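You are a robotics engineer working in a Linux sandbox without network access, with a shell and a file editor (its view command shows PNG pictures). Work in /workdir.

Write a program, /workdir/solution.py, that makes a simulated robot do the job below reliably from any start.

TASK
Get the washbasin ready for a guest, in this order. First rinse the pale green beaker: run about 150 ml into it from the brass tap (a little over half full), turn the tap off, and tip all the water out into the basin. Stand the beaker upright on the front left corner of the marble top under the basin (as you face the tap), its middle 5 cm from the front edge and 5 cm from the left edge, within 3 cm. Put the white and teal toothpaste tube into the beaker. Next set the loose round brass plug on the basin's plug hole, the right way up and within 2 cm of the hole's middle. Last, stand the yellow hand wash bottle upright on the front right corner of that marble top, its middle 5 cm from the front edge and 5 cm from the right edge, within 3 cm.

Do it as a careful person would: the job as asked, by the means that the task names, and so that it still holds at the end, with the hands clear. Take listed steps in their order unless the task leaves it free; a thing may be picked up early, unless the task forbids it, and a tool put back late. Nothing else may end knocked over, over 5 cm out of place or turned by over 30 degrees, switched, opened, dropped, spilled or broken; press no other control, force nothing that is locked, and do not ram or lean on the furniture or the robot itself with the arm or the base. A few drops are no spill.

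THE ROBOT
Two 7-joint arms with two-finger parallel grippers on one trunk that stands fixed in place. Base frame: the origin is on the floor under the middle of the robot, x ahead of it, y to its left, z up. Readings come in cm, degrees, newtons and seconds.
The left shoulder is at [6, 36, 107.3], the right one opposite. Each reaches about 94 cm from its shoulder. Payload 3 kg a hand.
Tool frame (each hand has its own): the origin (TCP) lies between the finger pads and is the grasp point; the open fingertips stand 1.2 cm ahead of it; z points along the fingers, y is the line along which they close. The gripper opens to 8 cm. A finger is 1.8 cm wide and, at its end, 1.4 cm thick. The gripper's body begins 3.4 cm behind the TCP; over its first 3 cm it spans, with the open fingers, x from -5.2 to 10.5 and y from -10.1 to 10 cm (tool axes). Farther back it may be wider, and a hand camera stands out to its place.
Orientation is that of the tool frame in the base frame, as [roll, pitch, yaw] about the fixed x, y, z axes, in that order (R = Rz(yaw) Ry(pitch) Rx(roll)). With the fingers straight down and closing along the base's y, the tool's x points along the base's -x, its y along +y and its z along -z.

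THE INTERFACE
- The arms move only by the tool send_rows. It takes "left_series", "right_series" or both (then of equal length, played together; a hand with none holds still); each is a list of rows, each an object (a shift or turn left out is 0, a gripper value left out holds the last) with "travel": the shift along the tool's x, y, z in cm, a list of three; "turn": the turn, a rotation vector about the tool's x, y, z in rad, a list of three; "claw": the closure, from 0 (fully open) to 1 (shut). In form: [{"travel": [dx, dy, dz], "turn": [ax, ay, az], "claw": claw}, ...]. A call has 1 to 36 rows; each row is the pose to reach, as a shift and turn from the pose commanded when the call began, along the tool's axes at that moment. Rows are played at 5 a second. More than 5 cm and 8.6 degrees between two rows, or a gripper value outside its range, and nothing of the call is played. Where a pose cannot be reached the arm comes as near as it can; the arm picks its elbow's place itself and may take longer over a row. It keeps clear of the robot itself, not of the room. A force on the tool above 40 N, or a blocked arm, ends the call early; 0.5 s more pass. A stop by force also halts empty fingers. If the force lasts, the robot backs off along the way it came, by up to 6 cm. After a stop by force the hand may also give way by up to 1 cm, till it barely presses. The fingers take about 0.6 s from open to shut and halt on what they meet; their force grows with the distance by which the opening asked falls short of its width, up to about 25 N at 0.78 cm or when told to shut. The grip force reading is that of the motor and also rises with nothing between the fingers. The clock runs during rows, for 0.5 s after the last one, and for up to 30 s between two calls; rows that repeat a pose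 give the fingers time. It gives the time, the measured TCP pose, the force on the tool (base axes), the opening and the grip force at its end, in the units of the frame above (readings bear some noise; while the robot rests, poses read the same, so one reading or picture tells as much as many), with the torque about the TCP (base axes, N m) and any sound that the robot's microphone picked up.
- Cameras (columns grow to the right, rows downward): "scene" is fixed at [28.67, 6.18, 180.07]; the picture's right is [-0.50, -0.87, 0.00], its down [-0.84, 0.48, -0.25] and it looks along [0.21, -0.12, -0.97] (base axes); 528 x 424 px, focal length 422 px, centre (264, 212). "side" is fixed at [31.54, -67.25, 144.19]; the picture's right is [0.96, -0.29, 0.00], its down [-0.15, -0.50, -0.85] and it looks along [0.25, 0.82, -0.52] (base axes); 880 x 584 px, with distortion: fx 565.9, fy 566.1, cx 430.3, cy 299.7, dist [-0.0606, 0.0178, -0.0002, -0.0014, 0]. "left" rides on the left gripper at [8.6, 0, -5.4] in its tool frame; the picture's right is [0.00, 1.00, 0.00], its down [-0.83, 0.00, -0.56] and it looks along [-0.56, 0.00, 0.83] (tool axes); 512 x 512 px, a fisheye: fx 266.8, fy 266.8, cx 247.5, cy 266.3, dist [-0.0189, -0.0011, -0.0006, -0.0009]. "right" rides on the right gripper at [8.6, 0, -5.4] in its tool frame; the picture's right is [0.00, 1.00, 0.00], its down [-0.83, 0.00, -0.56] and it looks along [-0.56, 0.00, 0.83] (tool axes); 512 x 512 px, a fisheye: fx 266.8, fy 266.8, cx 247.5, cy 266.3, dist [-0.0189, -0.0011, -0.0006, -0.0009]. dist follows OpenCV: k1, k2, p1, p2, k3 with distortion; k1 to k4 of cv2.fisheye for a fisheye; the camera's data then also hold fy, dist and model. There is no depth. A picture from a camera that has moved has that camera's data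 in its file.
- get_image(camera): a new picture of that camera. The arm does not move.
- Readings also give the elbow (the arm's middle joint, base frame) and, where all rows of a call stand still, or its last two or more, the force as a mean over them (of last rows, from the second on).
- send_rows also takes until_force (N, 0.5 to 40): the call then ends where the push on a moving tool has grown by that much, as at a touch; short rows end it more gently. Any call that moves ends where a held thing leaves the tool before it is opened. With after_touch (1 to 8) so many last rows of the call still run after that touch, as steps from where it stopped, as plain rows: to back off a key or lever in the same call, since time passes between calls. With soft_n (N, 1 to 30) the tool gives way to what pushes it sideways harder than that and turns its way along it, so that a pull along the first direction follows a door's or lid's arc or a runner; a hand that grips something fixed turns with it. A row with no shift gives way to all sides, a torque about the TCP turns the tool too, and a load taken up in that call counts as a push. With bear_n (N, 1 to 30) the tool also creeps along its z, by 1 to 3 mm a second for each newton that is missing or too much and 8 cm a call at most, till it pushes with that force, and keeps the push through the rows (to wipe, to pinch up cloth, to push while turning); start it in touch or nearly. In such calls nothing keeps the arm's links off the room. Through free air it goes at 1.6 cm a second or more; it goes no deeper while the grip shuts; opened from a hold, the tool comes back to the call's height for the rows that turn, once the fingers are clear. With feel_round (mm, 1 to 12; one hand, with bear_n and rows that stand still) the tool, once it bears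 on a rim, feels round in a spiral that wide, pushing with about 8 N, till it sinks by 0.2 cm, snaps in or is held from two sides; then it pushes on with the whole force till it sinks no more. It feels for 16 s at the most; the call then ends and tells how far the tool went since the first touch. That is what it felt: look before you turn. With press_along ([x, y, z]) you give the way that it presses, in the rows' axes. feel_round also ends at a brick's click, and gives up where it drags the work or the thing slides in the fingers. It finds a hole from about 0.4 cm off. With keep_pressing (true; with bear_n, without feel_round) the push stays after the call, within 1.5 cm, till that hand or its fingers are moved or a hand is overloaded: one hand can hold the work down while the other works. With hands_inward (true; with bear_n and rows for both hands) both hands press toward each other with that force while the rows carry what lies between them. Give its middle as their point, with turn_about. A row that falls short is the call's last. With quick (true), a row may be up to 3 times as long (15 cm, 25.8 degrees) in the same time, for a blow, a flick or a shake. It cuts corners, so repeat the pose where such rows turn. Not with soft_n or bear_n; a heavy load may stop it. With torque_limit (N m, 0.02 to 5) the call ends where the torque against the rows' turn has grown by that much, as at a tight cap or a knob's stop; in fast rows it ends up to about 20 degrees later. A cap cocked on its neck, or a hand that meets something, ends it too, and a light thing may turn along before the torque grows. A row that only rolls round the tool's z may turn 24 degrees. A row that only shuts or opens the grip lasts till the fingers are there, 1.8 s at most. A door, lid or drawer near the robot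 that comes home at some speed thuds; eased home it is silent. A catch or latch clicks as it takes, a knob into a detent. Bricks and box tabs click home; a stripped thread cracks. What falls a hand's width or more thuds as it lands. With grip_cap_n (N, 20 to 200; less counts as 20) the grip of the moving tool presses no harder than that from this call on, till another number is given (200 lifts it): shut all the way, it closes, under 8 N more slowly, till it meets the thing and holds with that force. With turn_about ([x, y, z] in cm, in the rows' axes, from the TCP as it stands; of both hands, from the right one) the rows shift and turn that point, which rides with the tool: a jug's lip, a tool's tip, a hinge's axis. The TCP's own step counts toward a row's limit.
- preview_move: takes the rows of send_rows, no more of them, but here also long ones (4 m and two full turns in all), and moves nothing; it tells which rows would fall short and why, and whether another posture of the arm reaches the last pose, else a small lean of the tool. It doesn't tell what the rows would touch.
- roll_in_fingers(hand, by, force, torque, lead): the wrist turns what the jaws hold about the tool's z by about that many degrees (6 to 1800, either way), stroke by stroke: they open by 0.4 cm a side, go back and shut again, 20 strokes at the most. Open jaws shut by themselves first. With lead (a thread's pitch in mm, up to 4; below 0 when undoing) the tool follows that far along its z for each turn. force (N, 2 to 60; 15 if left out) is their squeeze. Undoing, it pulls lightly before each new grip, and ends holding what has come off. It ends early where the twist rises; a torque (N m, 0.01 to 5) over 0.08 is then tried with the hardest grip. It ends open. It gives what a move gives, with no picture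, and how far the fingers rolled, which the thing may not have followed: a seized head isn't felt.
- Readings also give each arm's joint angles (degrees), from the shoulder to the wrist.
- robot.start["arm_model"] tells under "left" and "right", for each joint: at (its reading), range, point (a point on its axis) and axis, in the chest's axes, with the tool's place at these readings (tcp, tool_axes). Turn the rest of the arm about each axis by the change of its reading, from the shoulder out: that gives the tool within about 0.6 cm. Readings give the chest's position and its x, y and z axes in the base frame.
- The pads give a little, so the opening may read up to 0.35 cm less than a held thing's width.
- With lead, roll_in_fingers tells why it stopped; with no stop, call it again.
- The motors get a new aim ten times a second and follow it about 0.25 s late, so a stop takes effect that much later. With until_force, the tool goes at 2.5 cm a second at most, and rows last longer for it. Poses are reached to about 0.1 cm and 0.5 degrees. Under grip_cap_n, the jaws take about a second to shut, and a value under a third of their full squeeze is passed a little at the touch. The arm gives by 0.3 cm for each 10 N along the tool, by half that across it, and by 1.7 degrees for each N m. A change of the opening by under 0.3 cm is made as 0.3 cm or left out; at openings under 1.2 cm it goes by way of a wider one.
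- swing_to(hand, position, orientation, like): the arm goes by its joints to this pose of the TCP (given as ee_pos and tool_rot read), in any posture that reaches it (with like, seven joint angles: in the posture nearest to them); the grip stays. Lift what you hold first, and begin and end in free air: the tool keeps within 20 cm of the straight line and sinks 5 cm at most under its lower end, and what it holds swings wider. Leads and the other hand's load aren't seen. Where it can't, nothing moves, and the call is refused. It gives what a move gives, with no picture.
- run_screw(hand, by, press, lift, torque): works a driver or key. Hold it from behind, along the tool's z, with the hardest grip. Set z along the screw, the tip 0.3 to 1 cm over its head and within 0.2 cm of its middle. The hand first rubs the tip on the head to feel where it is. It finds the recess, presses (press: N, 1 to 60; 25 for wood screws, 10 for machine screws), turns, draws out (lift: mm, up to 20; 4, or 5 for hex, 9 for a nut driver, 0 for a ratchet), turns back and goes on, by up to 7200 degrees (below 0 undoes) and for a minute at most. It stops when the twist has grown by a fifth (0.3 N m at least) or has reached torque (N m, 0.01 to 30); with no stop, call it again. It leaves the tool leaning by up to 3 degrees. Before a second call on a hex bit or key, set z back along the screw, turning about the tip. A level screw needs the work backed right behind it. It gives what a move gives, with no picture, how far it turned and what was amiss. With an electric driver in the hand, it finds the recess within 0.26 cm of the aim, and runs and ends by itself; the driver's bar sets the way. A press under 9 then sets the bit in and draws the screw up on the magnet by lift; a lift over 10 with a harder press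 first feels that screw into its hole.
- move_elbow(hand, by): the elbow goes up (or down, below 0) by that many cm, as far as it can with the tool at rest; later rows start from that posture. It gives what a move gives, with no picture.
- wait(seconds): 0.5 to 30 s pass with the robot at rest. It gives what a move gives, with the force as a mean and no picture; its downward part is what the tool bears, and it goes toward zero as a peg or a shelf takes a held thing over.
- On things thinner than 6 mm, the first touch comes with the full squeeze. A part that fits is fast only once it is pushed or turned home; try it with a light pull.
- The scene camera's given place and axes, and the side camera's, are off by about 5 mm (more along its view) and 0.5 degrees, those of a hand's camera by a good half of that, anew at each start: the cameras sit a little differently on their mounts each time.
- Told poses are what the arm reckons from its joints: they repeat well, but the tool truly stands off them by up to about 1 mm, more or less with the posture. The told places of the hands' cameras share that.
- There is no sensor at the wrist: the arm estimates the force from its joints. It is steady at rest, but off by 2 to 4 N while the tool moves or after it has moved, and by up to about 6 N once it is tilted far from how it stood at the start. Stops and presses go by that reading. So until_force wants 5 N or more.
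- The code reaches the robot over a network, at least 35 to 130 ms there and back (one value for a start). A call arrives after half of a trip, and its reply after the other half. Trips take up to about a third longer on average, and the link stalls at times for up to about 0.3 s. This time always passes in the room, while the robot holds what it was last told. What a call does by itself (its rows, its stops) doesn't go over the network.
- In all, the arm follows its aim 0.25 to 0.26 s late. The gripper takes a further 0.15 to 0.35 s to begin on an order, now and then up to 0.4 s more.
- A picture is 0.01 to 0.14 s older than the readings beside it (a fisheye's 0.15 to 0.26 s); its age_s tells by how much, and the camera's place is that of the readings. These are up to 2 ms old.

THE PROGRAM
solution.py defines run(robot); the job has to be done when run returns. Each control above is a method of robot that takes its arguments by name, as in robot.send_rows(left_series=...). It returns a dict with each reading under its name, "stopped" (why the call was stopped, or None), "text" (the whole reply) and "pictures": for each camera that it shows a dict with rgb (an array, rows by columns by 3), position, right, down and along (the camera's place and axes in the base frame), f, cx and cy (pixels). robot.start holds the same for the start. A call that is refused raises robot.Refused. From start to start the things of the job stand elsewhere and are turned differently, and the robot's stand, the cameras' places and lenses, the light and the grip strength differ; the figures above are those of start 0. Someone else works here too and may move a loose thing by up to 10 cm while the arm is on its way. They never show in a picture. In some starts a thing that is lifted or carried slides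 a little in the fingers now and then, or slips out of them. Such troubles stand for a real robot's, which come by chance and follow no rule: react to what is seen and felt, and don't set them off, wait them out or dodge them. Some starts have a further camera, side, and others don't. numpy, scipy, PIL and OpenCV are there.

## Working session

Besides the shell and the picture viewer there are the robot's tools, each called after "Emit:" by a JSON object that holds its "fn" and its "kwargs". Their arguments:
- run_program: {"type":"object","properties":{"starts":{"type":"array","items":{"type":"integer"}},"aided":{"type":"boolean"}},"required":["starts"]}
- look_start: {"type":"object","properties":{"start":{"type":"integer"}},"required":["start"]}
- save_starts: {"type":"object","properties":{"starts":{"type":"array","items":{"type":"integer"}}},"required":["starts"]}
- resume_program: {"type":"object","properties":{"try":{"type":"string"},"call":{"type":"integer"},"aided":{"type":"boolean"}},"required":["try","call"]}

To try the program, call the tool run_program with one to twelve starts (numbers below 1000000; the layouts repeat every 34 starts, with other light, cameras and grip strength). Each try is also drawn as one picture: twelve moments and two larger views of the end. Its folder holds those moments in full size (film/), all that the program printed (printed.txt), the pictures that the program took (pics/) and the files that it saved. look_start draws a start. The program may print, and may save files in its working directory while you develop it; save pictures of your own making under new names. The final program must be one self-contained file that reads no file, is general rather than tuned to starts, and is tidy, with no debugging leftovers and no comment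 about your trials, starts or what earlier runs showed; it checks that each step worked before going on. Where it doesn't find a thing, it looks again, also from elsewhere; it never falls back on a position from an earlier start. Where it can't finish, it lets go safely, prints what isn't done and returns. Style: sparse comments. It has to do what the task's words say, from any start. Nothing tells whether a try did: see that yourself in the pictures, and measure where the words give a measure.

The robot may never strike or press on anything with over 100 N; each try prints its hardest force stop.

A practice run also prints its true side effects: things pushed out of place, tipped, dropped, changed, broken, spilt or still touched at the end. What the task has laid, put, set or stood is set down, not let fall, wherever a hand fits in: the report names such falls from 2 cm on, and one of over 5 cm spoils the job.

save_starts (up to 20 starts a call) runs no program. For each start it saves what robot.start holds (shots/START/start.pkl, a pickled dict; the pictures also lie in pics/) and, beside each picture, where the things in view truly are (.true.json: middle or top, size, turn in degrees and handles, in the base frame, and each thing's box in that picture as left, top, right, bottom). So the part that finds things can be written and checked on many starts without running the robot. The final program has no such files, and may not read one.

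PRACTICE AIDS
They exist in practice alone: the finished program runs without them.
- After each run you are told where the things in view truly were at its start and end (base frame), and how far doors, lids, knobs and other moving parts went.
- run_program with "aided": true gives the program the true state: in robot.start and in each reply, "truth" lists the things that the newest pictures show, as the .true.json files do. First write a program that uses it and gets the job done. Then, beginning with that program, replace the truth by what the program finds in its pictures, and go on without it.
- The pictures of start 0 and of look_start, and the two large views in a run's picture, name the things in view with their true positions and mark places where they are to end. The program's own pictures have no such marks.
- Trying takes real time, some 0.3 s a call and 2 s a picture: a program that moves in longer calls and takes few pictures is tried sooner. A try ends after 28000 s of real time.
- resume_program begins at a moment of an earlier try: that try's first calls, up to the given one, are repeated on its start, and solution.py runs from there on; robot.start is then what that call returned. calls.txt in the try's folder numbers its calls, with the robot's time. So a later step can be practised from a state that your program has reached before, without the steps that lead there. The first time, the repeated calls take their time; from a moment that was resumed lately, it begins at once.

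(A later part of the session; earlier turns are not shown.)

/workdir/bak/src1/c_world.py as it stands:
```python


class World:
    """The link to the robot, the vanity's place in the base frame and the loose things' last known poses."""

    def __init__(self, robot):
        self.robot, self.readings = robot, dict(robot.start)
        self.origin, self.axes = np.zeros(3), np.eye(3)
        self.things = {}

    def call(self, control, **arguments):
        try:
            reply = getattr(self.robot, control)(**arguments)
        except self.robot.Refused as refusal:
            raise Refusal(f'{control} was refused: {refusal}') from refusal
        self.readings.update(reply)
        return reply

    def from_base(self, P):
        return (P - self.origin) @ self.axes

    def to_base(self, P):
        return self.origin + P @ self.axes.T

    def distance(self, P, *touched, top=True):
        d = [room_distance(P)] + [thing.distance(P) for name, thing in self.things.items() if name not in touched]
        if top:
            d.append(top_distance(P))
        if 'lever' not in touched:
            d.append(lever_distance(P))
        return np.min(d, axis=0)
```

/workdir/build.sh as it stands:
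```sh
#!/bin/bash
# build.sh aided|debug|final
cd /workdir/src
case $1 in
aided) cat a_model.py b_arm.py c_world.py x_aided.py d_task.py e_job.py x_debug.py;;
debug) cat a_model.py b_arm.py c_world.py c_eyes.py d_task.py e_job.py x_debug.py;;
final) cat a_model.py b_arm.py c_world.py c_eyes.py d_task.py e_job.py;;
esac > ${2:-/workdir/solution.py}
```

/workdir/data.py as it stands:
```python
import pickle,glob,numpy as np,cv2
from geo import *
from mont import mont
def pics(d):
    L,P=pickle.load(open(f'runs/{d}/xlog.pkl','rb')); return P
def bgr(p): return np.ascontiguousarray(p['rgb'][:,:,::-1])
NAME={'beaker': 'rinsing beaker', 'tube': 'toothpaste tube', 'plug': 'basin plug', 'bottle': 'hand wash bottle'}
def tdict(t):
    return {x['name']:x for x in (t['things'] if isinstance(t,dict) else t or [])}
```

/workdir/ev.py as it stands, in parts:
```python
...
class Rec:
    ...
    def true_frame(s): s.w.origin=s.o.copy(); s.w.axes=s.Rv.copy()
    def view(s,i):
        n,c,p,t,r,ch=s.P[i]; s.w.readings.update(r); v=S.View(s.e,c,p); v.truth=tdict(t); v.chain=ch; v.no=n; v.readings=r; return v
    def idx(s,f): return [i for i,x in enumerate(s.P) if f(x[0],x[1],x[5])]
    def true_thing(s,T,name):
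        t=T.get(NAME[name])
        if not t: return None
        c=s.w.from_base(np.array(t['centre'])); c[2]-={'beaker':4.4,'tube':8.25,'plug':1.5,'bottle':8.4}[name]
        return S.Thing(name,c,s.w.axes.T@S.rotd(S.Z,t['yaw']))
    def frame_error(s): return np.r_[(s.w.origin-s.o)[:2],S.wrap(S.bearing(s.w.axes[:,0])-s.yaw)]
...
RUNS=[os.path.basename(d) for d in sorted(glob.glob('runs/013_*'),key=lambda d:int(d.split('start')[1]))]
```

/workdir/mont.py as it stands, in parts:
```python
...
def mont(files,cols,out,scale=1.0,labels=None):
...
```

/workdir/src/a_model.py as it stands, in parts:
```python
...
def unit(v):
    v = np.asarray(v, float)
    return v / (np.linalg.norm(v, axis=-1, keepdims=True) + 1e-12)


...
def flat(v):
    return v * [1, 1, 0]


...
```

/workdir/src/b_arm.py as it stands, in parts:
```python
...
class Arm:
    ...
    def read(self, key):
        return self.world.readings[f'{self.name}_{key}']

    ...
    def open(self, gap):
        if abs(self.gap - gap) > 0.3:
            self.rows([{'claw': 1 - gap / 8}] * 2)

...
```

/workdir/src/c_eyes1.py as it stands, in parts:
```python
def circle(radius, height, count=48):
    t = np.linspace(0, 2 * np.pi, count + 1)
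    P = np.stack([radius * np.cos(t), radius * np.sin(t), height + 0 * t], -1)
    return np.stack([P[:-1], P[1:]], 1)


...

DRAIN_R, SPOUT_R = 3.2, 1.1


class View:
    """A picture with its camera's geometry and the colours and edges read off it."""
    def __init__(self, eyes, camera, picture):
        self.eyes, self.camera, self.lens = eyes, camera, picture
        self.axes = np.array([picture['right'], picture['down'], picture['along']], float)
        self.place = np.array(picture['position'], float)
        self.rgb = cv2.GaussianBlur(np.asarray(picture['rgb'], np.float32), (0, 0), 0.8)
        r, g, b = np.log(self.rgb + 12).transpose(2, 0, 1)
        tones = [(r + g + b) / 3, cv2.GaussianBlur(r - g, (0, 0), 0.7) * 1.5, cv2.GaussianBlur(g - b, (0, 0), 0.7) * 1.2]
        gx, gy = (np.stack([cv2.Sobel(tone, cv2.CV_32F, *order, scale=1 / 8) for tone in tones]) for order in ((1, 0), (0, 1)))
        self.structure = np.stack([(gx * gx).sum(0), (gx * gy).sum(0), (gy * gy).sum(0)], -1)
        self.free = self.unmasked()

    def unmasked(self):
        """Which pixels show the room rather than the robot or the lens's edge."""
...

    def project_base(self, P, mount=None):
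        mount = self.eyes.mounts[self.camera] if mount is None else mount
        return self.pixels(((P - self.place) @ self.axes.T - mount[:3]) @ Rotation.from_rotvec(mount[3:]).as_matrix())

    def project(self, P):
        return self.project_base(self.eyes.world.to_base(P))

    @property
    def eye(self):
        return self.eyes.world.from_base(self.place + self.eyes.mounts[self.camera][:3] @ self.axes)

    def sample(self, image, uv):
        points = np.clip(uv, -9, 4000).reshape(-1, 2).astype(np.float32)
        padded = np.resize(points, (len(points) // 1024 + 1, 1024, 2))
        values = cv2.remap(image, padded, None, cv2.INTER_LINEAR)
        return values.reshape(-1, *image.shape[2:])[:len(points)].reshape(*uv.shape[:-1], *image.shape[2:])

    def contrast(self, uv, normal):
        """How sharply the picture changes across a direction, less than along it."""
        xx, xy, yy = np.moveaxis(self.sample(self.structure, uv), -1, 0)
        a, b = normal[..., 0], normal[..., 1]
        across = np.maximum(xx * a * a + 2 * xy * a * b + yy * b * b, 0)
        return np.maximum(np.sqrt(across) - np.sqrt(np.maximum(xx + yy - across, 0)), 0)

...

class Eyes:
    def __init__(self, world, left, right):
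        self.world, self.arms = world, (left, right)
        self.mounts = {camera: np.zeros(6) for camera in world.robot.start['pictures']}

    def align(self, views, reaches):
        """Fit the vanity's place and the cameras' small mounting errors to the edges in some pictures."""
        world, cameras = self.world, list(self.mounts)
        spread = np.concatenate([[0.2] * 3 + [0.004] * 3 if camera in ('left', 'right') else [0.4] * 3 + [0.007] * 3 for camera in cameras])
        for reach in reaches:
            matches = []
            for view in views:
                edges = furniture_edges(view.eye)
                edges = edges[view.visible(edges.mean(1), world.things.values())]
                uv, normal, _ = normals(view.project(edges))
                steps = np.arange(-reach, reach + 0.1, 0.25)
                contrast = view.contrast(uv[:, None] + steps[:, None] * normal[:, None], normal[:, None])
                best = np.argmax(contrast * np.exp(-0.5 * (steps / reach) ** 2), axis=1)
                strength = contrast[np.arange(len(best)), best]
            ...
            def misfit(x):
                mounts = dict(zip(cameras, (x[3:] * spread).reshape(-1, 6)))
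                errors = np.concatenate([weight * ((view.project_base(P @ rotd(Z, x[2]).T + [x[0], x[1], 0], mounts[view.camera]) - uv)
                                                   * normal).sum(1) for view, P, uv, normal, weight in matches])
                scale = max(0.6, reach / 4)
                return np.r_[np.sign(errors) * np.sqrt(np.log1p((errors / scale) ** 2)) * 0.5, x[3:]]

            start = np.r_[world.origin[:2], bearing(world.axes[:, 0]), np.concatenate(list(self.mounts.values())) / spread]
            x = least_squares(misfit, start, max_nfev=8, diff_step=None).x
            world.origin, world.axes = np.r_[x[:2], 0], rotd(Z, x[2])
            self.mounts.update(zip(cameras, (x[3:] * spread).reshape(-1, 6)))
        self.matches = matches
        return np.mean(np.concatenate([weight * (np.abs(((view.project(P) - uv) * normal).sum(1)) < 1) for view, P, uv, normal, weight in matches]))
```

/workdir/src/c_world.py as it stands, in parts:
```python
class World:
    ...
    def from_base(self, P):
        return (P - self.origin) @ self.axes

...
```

View /workdir/v/a.png

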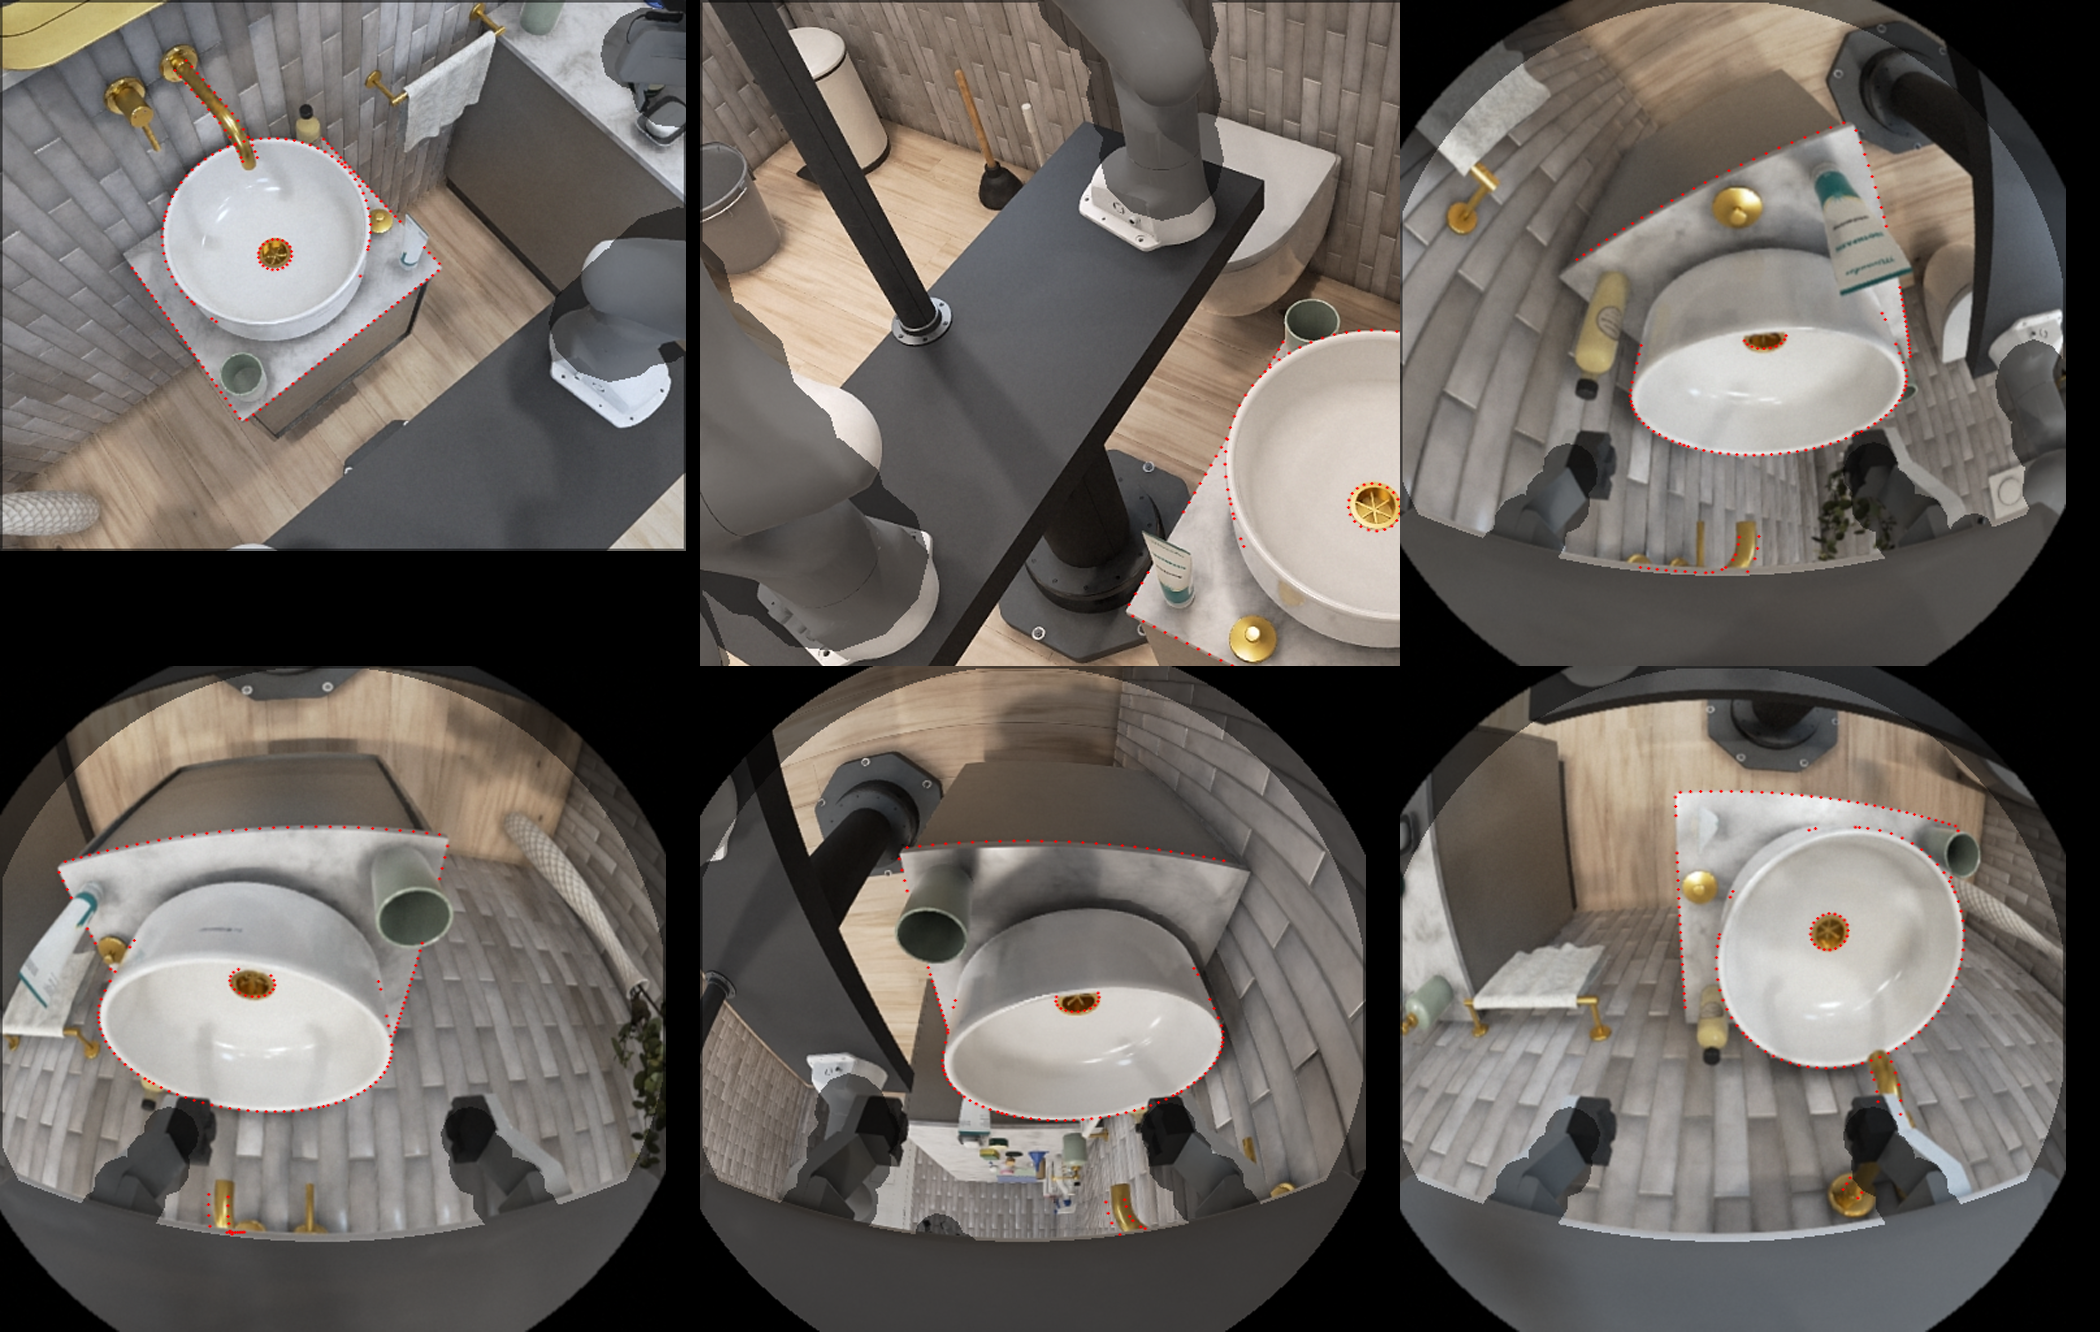

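```bash
cd /workdir; cat > t9.py <<'E'
from ev import *
ims=[]
for d in RUNS[:6]:
    r=Rec(d); r.true_frame()
    i=r.idx(lambda n,c,ch:'survey' in ch and c=='right')[0]; v=r.view(i); a=r.job.right
    p,R=a.pose
    im=bgr(v.lens).astype(float); im=(255*(im/255)**0.55).astype(np.uint8); im=cv2.resize(im,None,fx=3,fy=3,interpolation=cv2.INTER_CUBIC)
    for f in(-1,1):
        for x in(-.9,.9):
            for z in(-.9,1.2):
                u=v.project(p+R@np.array([x,f*a.gap/2,z])); cv2.circle(im,tuple(int(k) for k in (u+.5)*3),2,(0,0,255) if x>0 else (255,0,0),-1)
    ims.append(np.hstack([im[960:1320,180:540],im[960:1320,960:1320]]))
mont(ims,2,'v/a.png',1.2)
E
EYES=c_eyes1.py python3 t9.py
```

```text
(no output)
```

View /workdir/v/a.png

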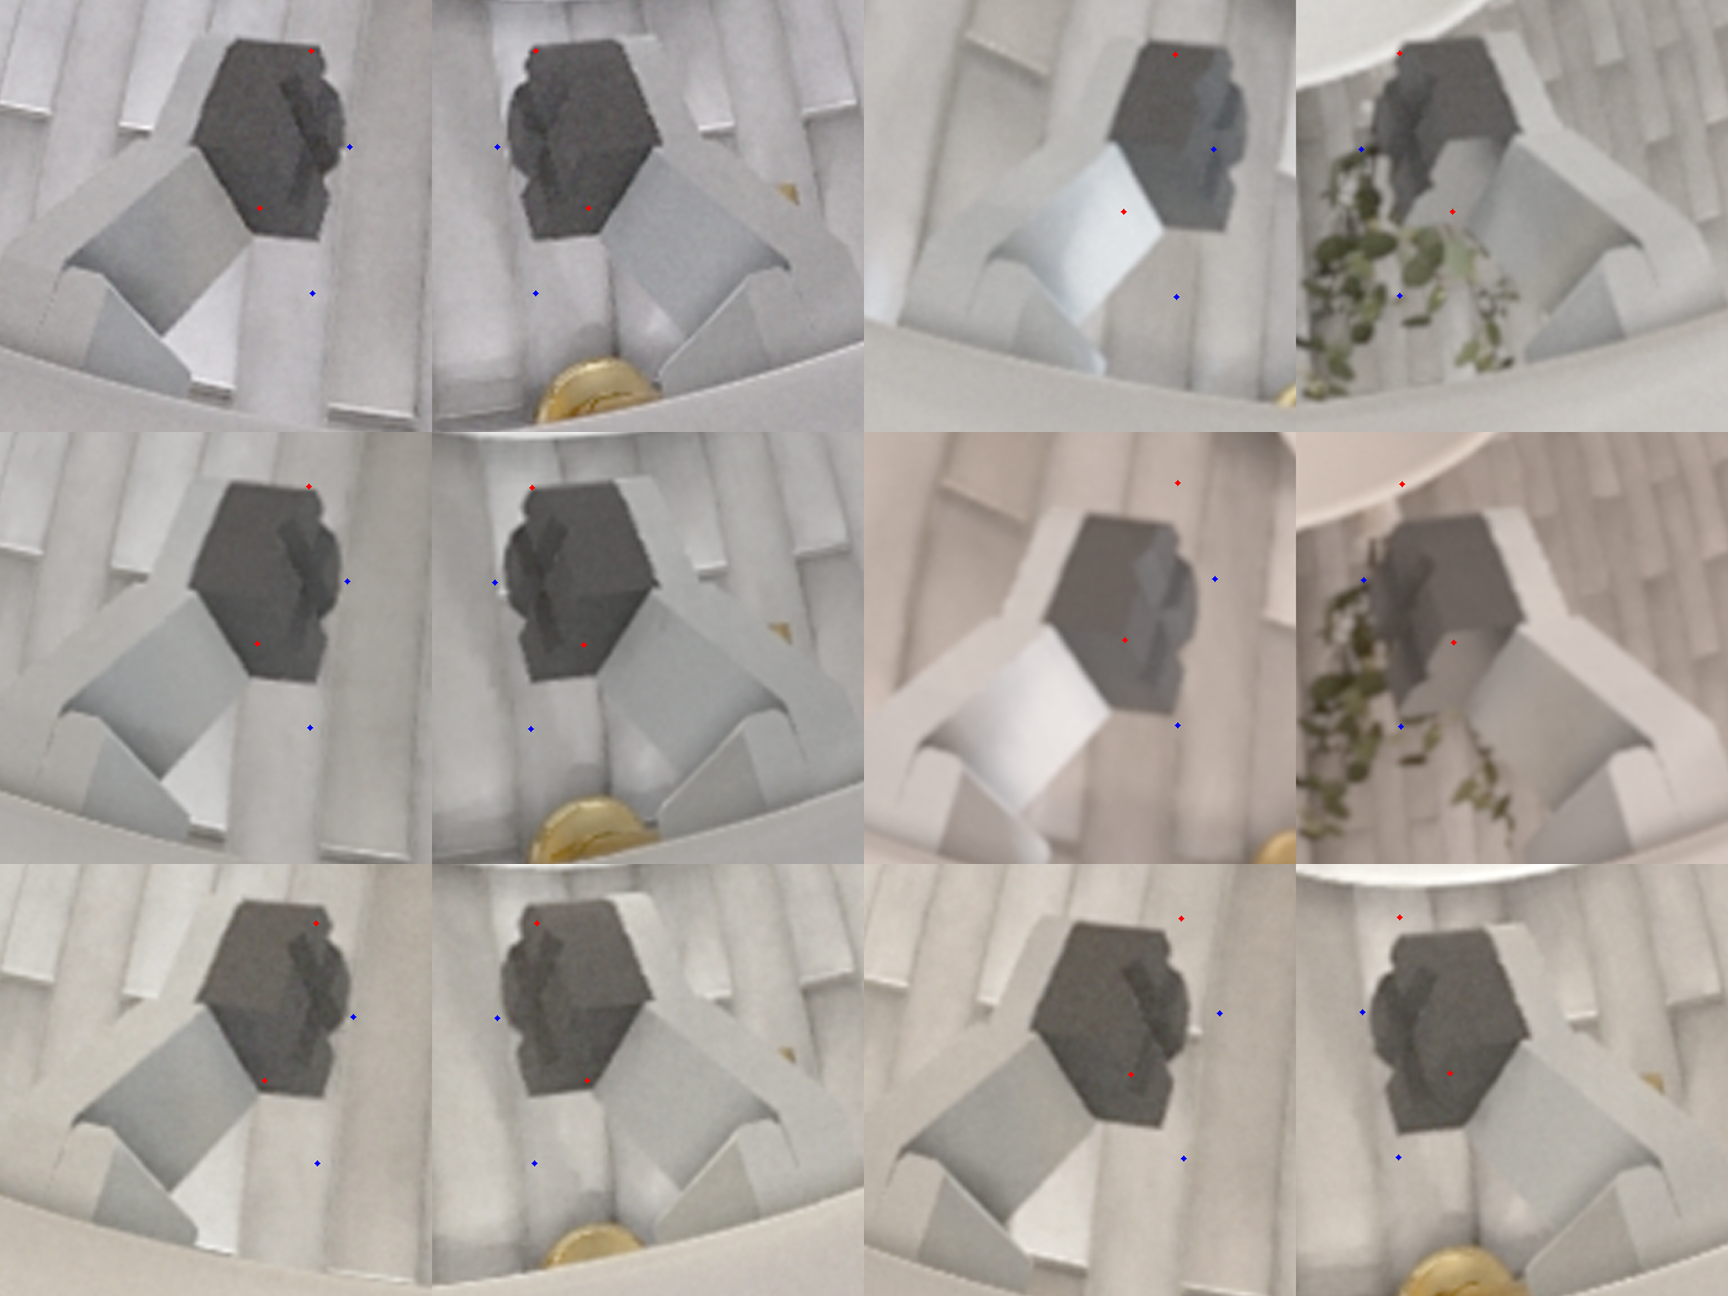

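```bash
cd /workdir; cat > t9.py <<'E'
from ev import *
r=Rec('013_start7'); r.true_frame()
V=[r.view(i) for i in r.idx(lambda n,c,ch:n==0 or 'survey' in ch)]
r.e.align(V,[6,4,2.5,2])
i=r.idx(lambda n,c,ch:'survey' in ch and c=='right')[0]; v=r.view(i); a=r.job.right; p,R=a.pose
pts=np.array([(232,482),(318,490),(326,525),(341,570),(330,610),(317,684),(252,677),(193,588)],float); pts[:,1]-=432
uv=pts/3.6+[60,320]-.5
from scipy.optimize import least_squares
for u,x in zip(uv,(.9,.9,.5,-.3,-.5,-.5,-.5,.9)):
    s=least_squares(lambda w:v.project(p+R@np.array([x,w[0],w[1]]))-u,[-4,0]).x; print((x,round(-s[0]-4,2),round(s[1],2)))
E
EYES=c_eyes1.py python3 t9.py
```

```text
(0.9, np.float64(0.82), np.float64(1.0))
(0.9, np.float64(-0.24), np.float64(0.98))
(0.5, np.float64(-0.27), np.float64(0.82))
(-0.3, np.float64(-0.24), np.float64(0.79))
(-0.5, np.float64(-0.16), np.float64(0.35))
(-0.5, np.float64(-0.23), np.float64(-0.65))
(-0.5, np.float64(0.56), np.float64(-0.68))
(0.9, np.float64(0.8), np.float64(-0.47))
```

```bash
cd /workdir; python3 - <<'E'
p='src/c_eyes1.py'; s=open(p).read()
s=s.replace("DRAIN_R, SPOUT_R = 3.2, 1.1","""DRAIN_R, SPOUT_R = 3.2, 1.1
# The outline of an open finger's dark pad as the hand's camera sees it, in the tool frame.
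PAD = np.array([(0.9, 4.82, 1.0), (0.9, 3.76, 0.98), (0.5, 3.73, 0.82), (-0.3, 3.76, 0.79), (-0.5, 3.84, 0.35),
                (-0.5, 3.77, -0.65), (-0.5, 4.56, -0.68), (0.9, 4.8, -0.47)])""")
s=s.replace("""        self.free = self.unmasked()
""","""        self.free = self.unmasked()
        self.tool = next((arm.pose for arm in eyes.arms if arm.name == camera), None)
""")
s=s.replace("""        self.tool = next((arm.pose for arm in eyes.arms if arm.name == camera), None)
""","""        self.tool = next((arm.base_pose for arm in eyes.arms if arm.name == camera), None)
""")
s=s.replace("""    def align(self""","""    def pads(self, views):
        \"\"\"For each hand's camera, the middles of the open fingers' pads and the pixels where they show.\"\"\"
        found = []
        for arm in self.arms:
            own = [view for view in views if view.camera == arm.name]
            light = np.log(np.mean([view.rgb.mean(2) for view in own], axis=0) + 12)
            for side in (-1, 1):
                P = own[0].tool[0] + PAD * [1, side, 1] @ own[0].tool[1].T
                outline = own[0].project_base(P, np.zeros(6))
                left, top = outline.min(0).astype(int) - 4
                inside = cv2.fillPoly(np.zeros((70, 60), np.float32), [np.round((outline - [left, top]) * 8).astype(np.int32)], 1, cv2.LINE_8, 3)
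                template = cv2.Laplacian(cv2.GaussianBlur(inside, (0, 0), 1.5), cv2.CV_32F)
                match = cv2.matchTemplate(light[top - 24:top + 94, left - 24:left + 84], template, cv2.TM_CCORR)
                shift = np.array(cv2.minMaxLoc(match)[3]) - 24
                found.append((own[0], P, outline.mean(0) + shift))
        return found

    def align(self""")
s=s.replace("""        for reach in reaches:
""","""        pads = self.pads(views)
        for reach in reaches:
""")
s=s.replace("""                return np.r_[np.sign(errors) * np.sqrt(np.log1p((errors / scale) ** 2)) * 0.5, x[3:]]
""","""                shifts = np.concatenate([view.project_base(P, mounts[view.camera]).mean(0) - uv for view, P, uv in pads])
                return np.r_[0.5 * softened(errors / scale), 3 * softened(shifts / max(2, reach)), x[3:]]
""")
s=s.replace("class Eyes:","""def softened(errors):
    return np.sign(errors) * np.sqrt(np.log1p(errors ** 2))


class Eyes:""")
s=s.replace("[0.2] * 3 + [0.004] * 3","[0.2, 0.2, 0.4] + [0.004] * 3").replace("[0.4] * 3 + [0.007] * 3","[0.4, 0.4, 0.8] + [0.007] * 3")
s=s.replace("self.matches = matches","self.matches, self.padm = matches, pads")
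open(p,'w').write(s)
p='src/b_arm.py'; s=open(p).read()
s=s.replace("""    @property
    def pose(self):
        R = Rotation.from_euler('xyz', self.read('tool_rot'), degrees=True).as_matrix()
        return self.world.from_base(np.array(self.read('ee_pos'))), self.world.axes.T @ R
""","""    @property
    def base_pose(self):
        return np.array(self.read('ee_pos')), Rotation.from_euler('xyz', self.read('tool_rot'), degrees=True).as_matrix()

    @property
    def pose(self):
        p, R = self.base_pose
        return self.world.from_base(p), self.world.axes.T @ R
""")
open(p,'w').write(s)
E
cat > gfit.py <<'E'
from ev import *
from scipy.optimize import least_squares
R=[]
for d in RUNS:
    r=Rec(d); r.true_frame()
    r.V=[r.view(i) for i in r.idx(lambda n,c,ch:n==0 or 'survey' in ch or 'lever' in ch)]
    for n in NAME: r.w.things[n]=r.true_thing(r.T0,n)
    r.P=None; R.append(r)
for r in R:
    pv=[v for v in r.V if 'lever' not in v.chain]
    r.pads=r.e.pads(pv); r.e.pads=lambda views,r=r:r.pads
    q=r.e.align(r.V,[8,5,3,2])
    print(r.n,'%.2f'%q,r.frame_error(),np.array([v.project_base(P).mean(0)-uv for v,P,uv in r.pads]).ravel().round(1),r.e.mounts['right'][:3],r.e.mounts['left'][:3])
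# residual by feature with the frames as fitted
def kind(P):
    rr=np.hypot(P[:,0],P[:,1])
    return np.where(P[:,2]>100,np.where(P[:,2]>110.9,'spoutH','spoutV'),np.where(P[:,2]>90.5,'rim',np.where(P[:,2]>82,'wall',np.where(rr<4,'drain',np.char.add(np.where(P[:,0]<-21.1,'front',np.where(P[:,1]>0,'left','right')),np.where(P[:,2]<76,'_low','_up'))))))
rows={}
for r in R:
    for v,P,uv,nm,w in r.e.matches:
        P=P[w>.5]; uv=uv[w>.5]; nm=nm[w>.5]
        if not len(P) or v.camera in('scene','side'): continue
        Pt=r.o+P@r.Rv.T
        e=((uv-v.project(P))*nm).sum(1)
        rad=S.unit(S.flat(P)); side=S.unit(np.cross(np.where(P[:,2:]>110.9,S.X,S.Z),v.eye-P))
        axis=np.where(P[:,2:]>110.9,np.c_[P[:,0],-1.6+0*P[:,0],112.2+0*P[:,0]],np.c_[2.7+0*P[:,0],-1.6+0*P[:,0],P[:,2]])
        J=np.stack([((v.project(P+0.01*d)-v.project(P))*nm).sum(1)/.01 for d in (S.X,S.Y,S.Z,rad,S.unit(P-axis))],1)
        for k,j,x in zip(kind(P),J,e): rows.setdefault(str(k),[]).append(np.r_[j,x])
for k,cols in (('rim',[3,2]),('wall',[3]),('drain',[0,1,3,2]),('front_up',[0]),('front_low',[0,2]),('left_up',[1]),('left_low',[1,2]),('right_up',[1]),('right_low',[1,2]),('spoutH',[1,2,4]),('spoutV',[0,1,4])):
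    A=np.array(rows[k]); s=least_squares(lambda x:A[:,cols]@x-A[:,-1],np.zeros(len(cols)),loss='cauchy',f_scale=.7)
    print(k,len(A),dict(zip(np.array(list('xyzrw'))[cols].tolist(),s.x.round(2).tolist())),'mad %.2f'%np.median(np.abs(s.fun)))
print(np.mean([[v.project_base(P).mean(0)-uv for v,P,uv in r.pads] for r in R],0).ravel())
print('mean mount',np.mean([r.e.mounts[c]*[1,1,1,57,57,57] for r in R for c in('left','right')],0),np.std([r.e.mounts[c]*[1,1,1,57,57,57] for r in R for c in('left','right')],0))
print('frame',np.mean([r.frame_error() for r in R],0),np.std([r.frame_error() for r in R],0))
E
EYES=c_eyes1.py python3 gfit.py
```

```text
4 0.86 [0.08 0.06 0.13] [ 4.9  0.6 -0.5 -0.1  1.8 -0.2 -0.6 -0.2] [-0.03  0.19  0.11] [0.17 0.13 0.22]
5 0.86 [0.1  0.1  0.11] [ 0.9 -0.1 -1.   0.1  0.5  0.1 -1.8 -0.4] [-0.38  0.05 -0.47] [-0.16  0.12 -0.19]
7 0.87 [0.06 0.02 0.15] [ 0.6  0.3 -1.  -0.1  1.  -0.2 -1.  -0. ] [-0.13  0.17  0.18] [-0.03  0.06  0.18]
9 0.86 [ 0.06 -0.03  0.08] [ 4.1  0.1 -0.7  0.3  0.9  0.2 -0.8 -0.2] [-0.01 -0.12  0.38] [-0.01 -0.07 -0.8 ]
16 0.84 [0.01 0.11 0.34] [ 1.4  0.  -1.1 -0.3  0.8 -0.6 -0.3  0.3] [-0.1   0.32 -0.02] [-0.15  0.12  0.05]
18 0.87 [-0.1  -0.1   0.25] [ 1.   0.4 -1.1 -0.1  4.7  0.1 -0.2  0.1] [-0.08  0.14  0.34] [ 0.09 -0.06  0.29]
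23 0.88 [0.01 0.01 0.1 ] [ 1.6 -0.2 -1.4  0.6  0.9  0.  -4.5  0.2] [0.08 0.27 0.14] [-0.19 -0.09  0.25]
24 0.85 [ 0.01 -0.14  0.14] [ 3.3  0.7 -0.4  0.   1.5 -0.  -0.3 -0.2] [-0.05  0.04  0.06] [0.06 0.04 0.22]
25 0.85 [0.03 0.19 0.28] [ 3.1  0.3 -1.6 -0.1  0.7  0.3 -1.4 -0.4] [-0.06  0.14  0.49] [0.19 0.11 0.16]
28 0.86 [0.09 0.12 0.21] [ 1.9  0.4 -1.2 -0.5  0.2  0.1 -0.3  0. ] [0.08 0.11 0.58] [ 0.24 -0.13  0.58]
31 0.84 [-0.14 -0.09  0.12] [ 1.2 -0.4 -1.   0.5  2.1  0.  -0.8 -0. ] [0.02 0.38 0.23] [0.02 0.03 0.26]
33 0.88 [0.09 0.22 0.05] [ 0.8  0.3 -1.8 -0.7  0.2  0.3 -0.4 -0.2] [-0.24  0.23  0.75] [ 0.14 -0.27 -0.18]
rim 3241 {'r': -0.09, 'z': 0.06} mad 0.24
wall 508 {'r': -0.01} mad 0.63
drain 1034 {'x': -0.0, 'y': 0.01, 'r': -0.14, 'z': 0.11} mad 0.39
front_up 736 {'x': -0.02} mad 0.19
front_low 782 {'x': -0.02, 'z': 0.13} mad 0.31
left_up 222 {'y': -0.05} mad 0.21
left_low 672 {'y': -0.02, 'z': 0.05} mad 0.27
right_up 481 {'y': 0.01} mad 0.27
right_low 155 {'y': -0.03, 'z': 0.31} mad 0.22
spoutH 563 {'y': 0.13, 'z': -0.03, 'w': -0.03} mad 0.33
spoutV 307 {'x': 0.21, 'y': 0.1, 'w': -0.02} mad 0.37
[ 2.07  0.22 -1.07 -0.02  1.27  0.02 -1.03 -0.1 ]
mean mount [-0.02  0.08  0.16 -0.08  0.09 -0.05] [0.14 0.15 0.33 0.18 0.18 0.19]
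frame [0.03 0.04 0.16] [0.07 0.11 0.08]
```

```bash
cd /workdir && ls && wc -l src/* && cat build.sh && cat src/a_model.py
```

```text
__pycache__
bak
build.sh
data.py
dbg.py
ev.py
fitik.py
geo.py
gfit.py
kin.py
mock.py
mont.py
pics
runs
shots
solution.py
src
start0
surv.py
sw.py
t1.py
t2.py
t3.py
t4.py
t5.py
t6.py
t7.py
t8.py
t9.py
tab.py
v
xlib.py
      0 src/__pycache__
    273 src/a_model.py
    326 src/b_arm.py
    206 src/c_eyes1.py
     33 src/c_world.py
    198 src/d_task.py
    318 src/e_job.py
     44 src/x_aided.py
     47 src/x_debug.py
   1445 totalwc: src/__pycache__: Is a directory
```

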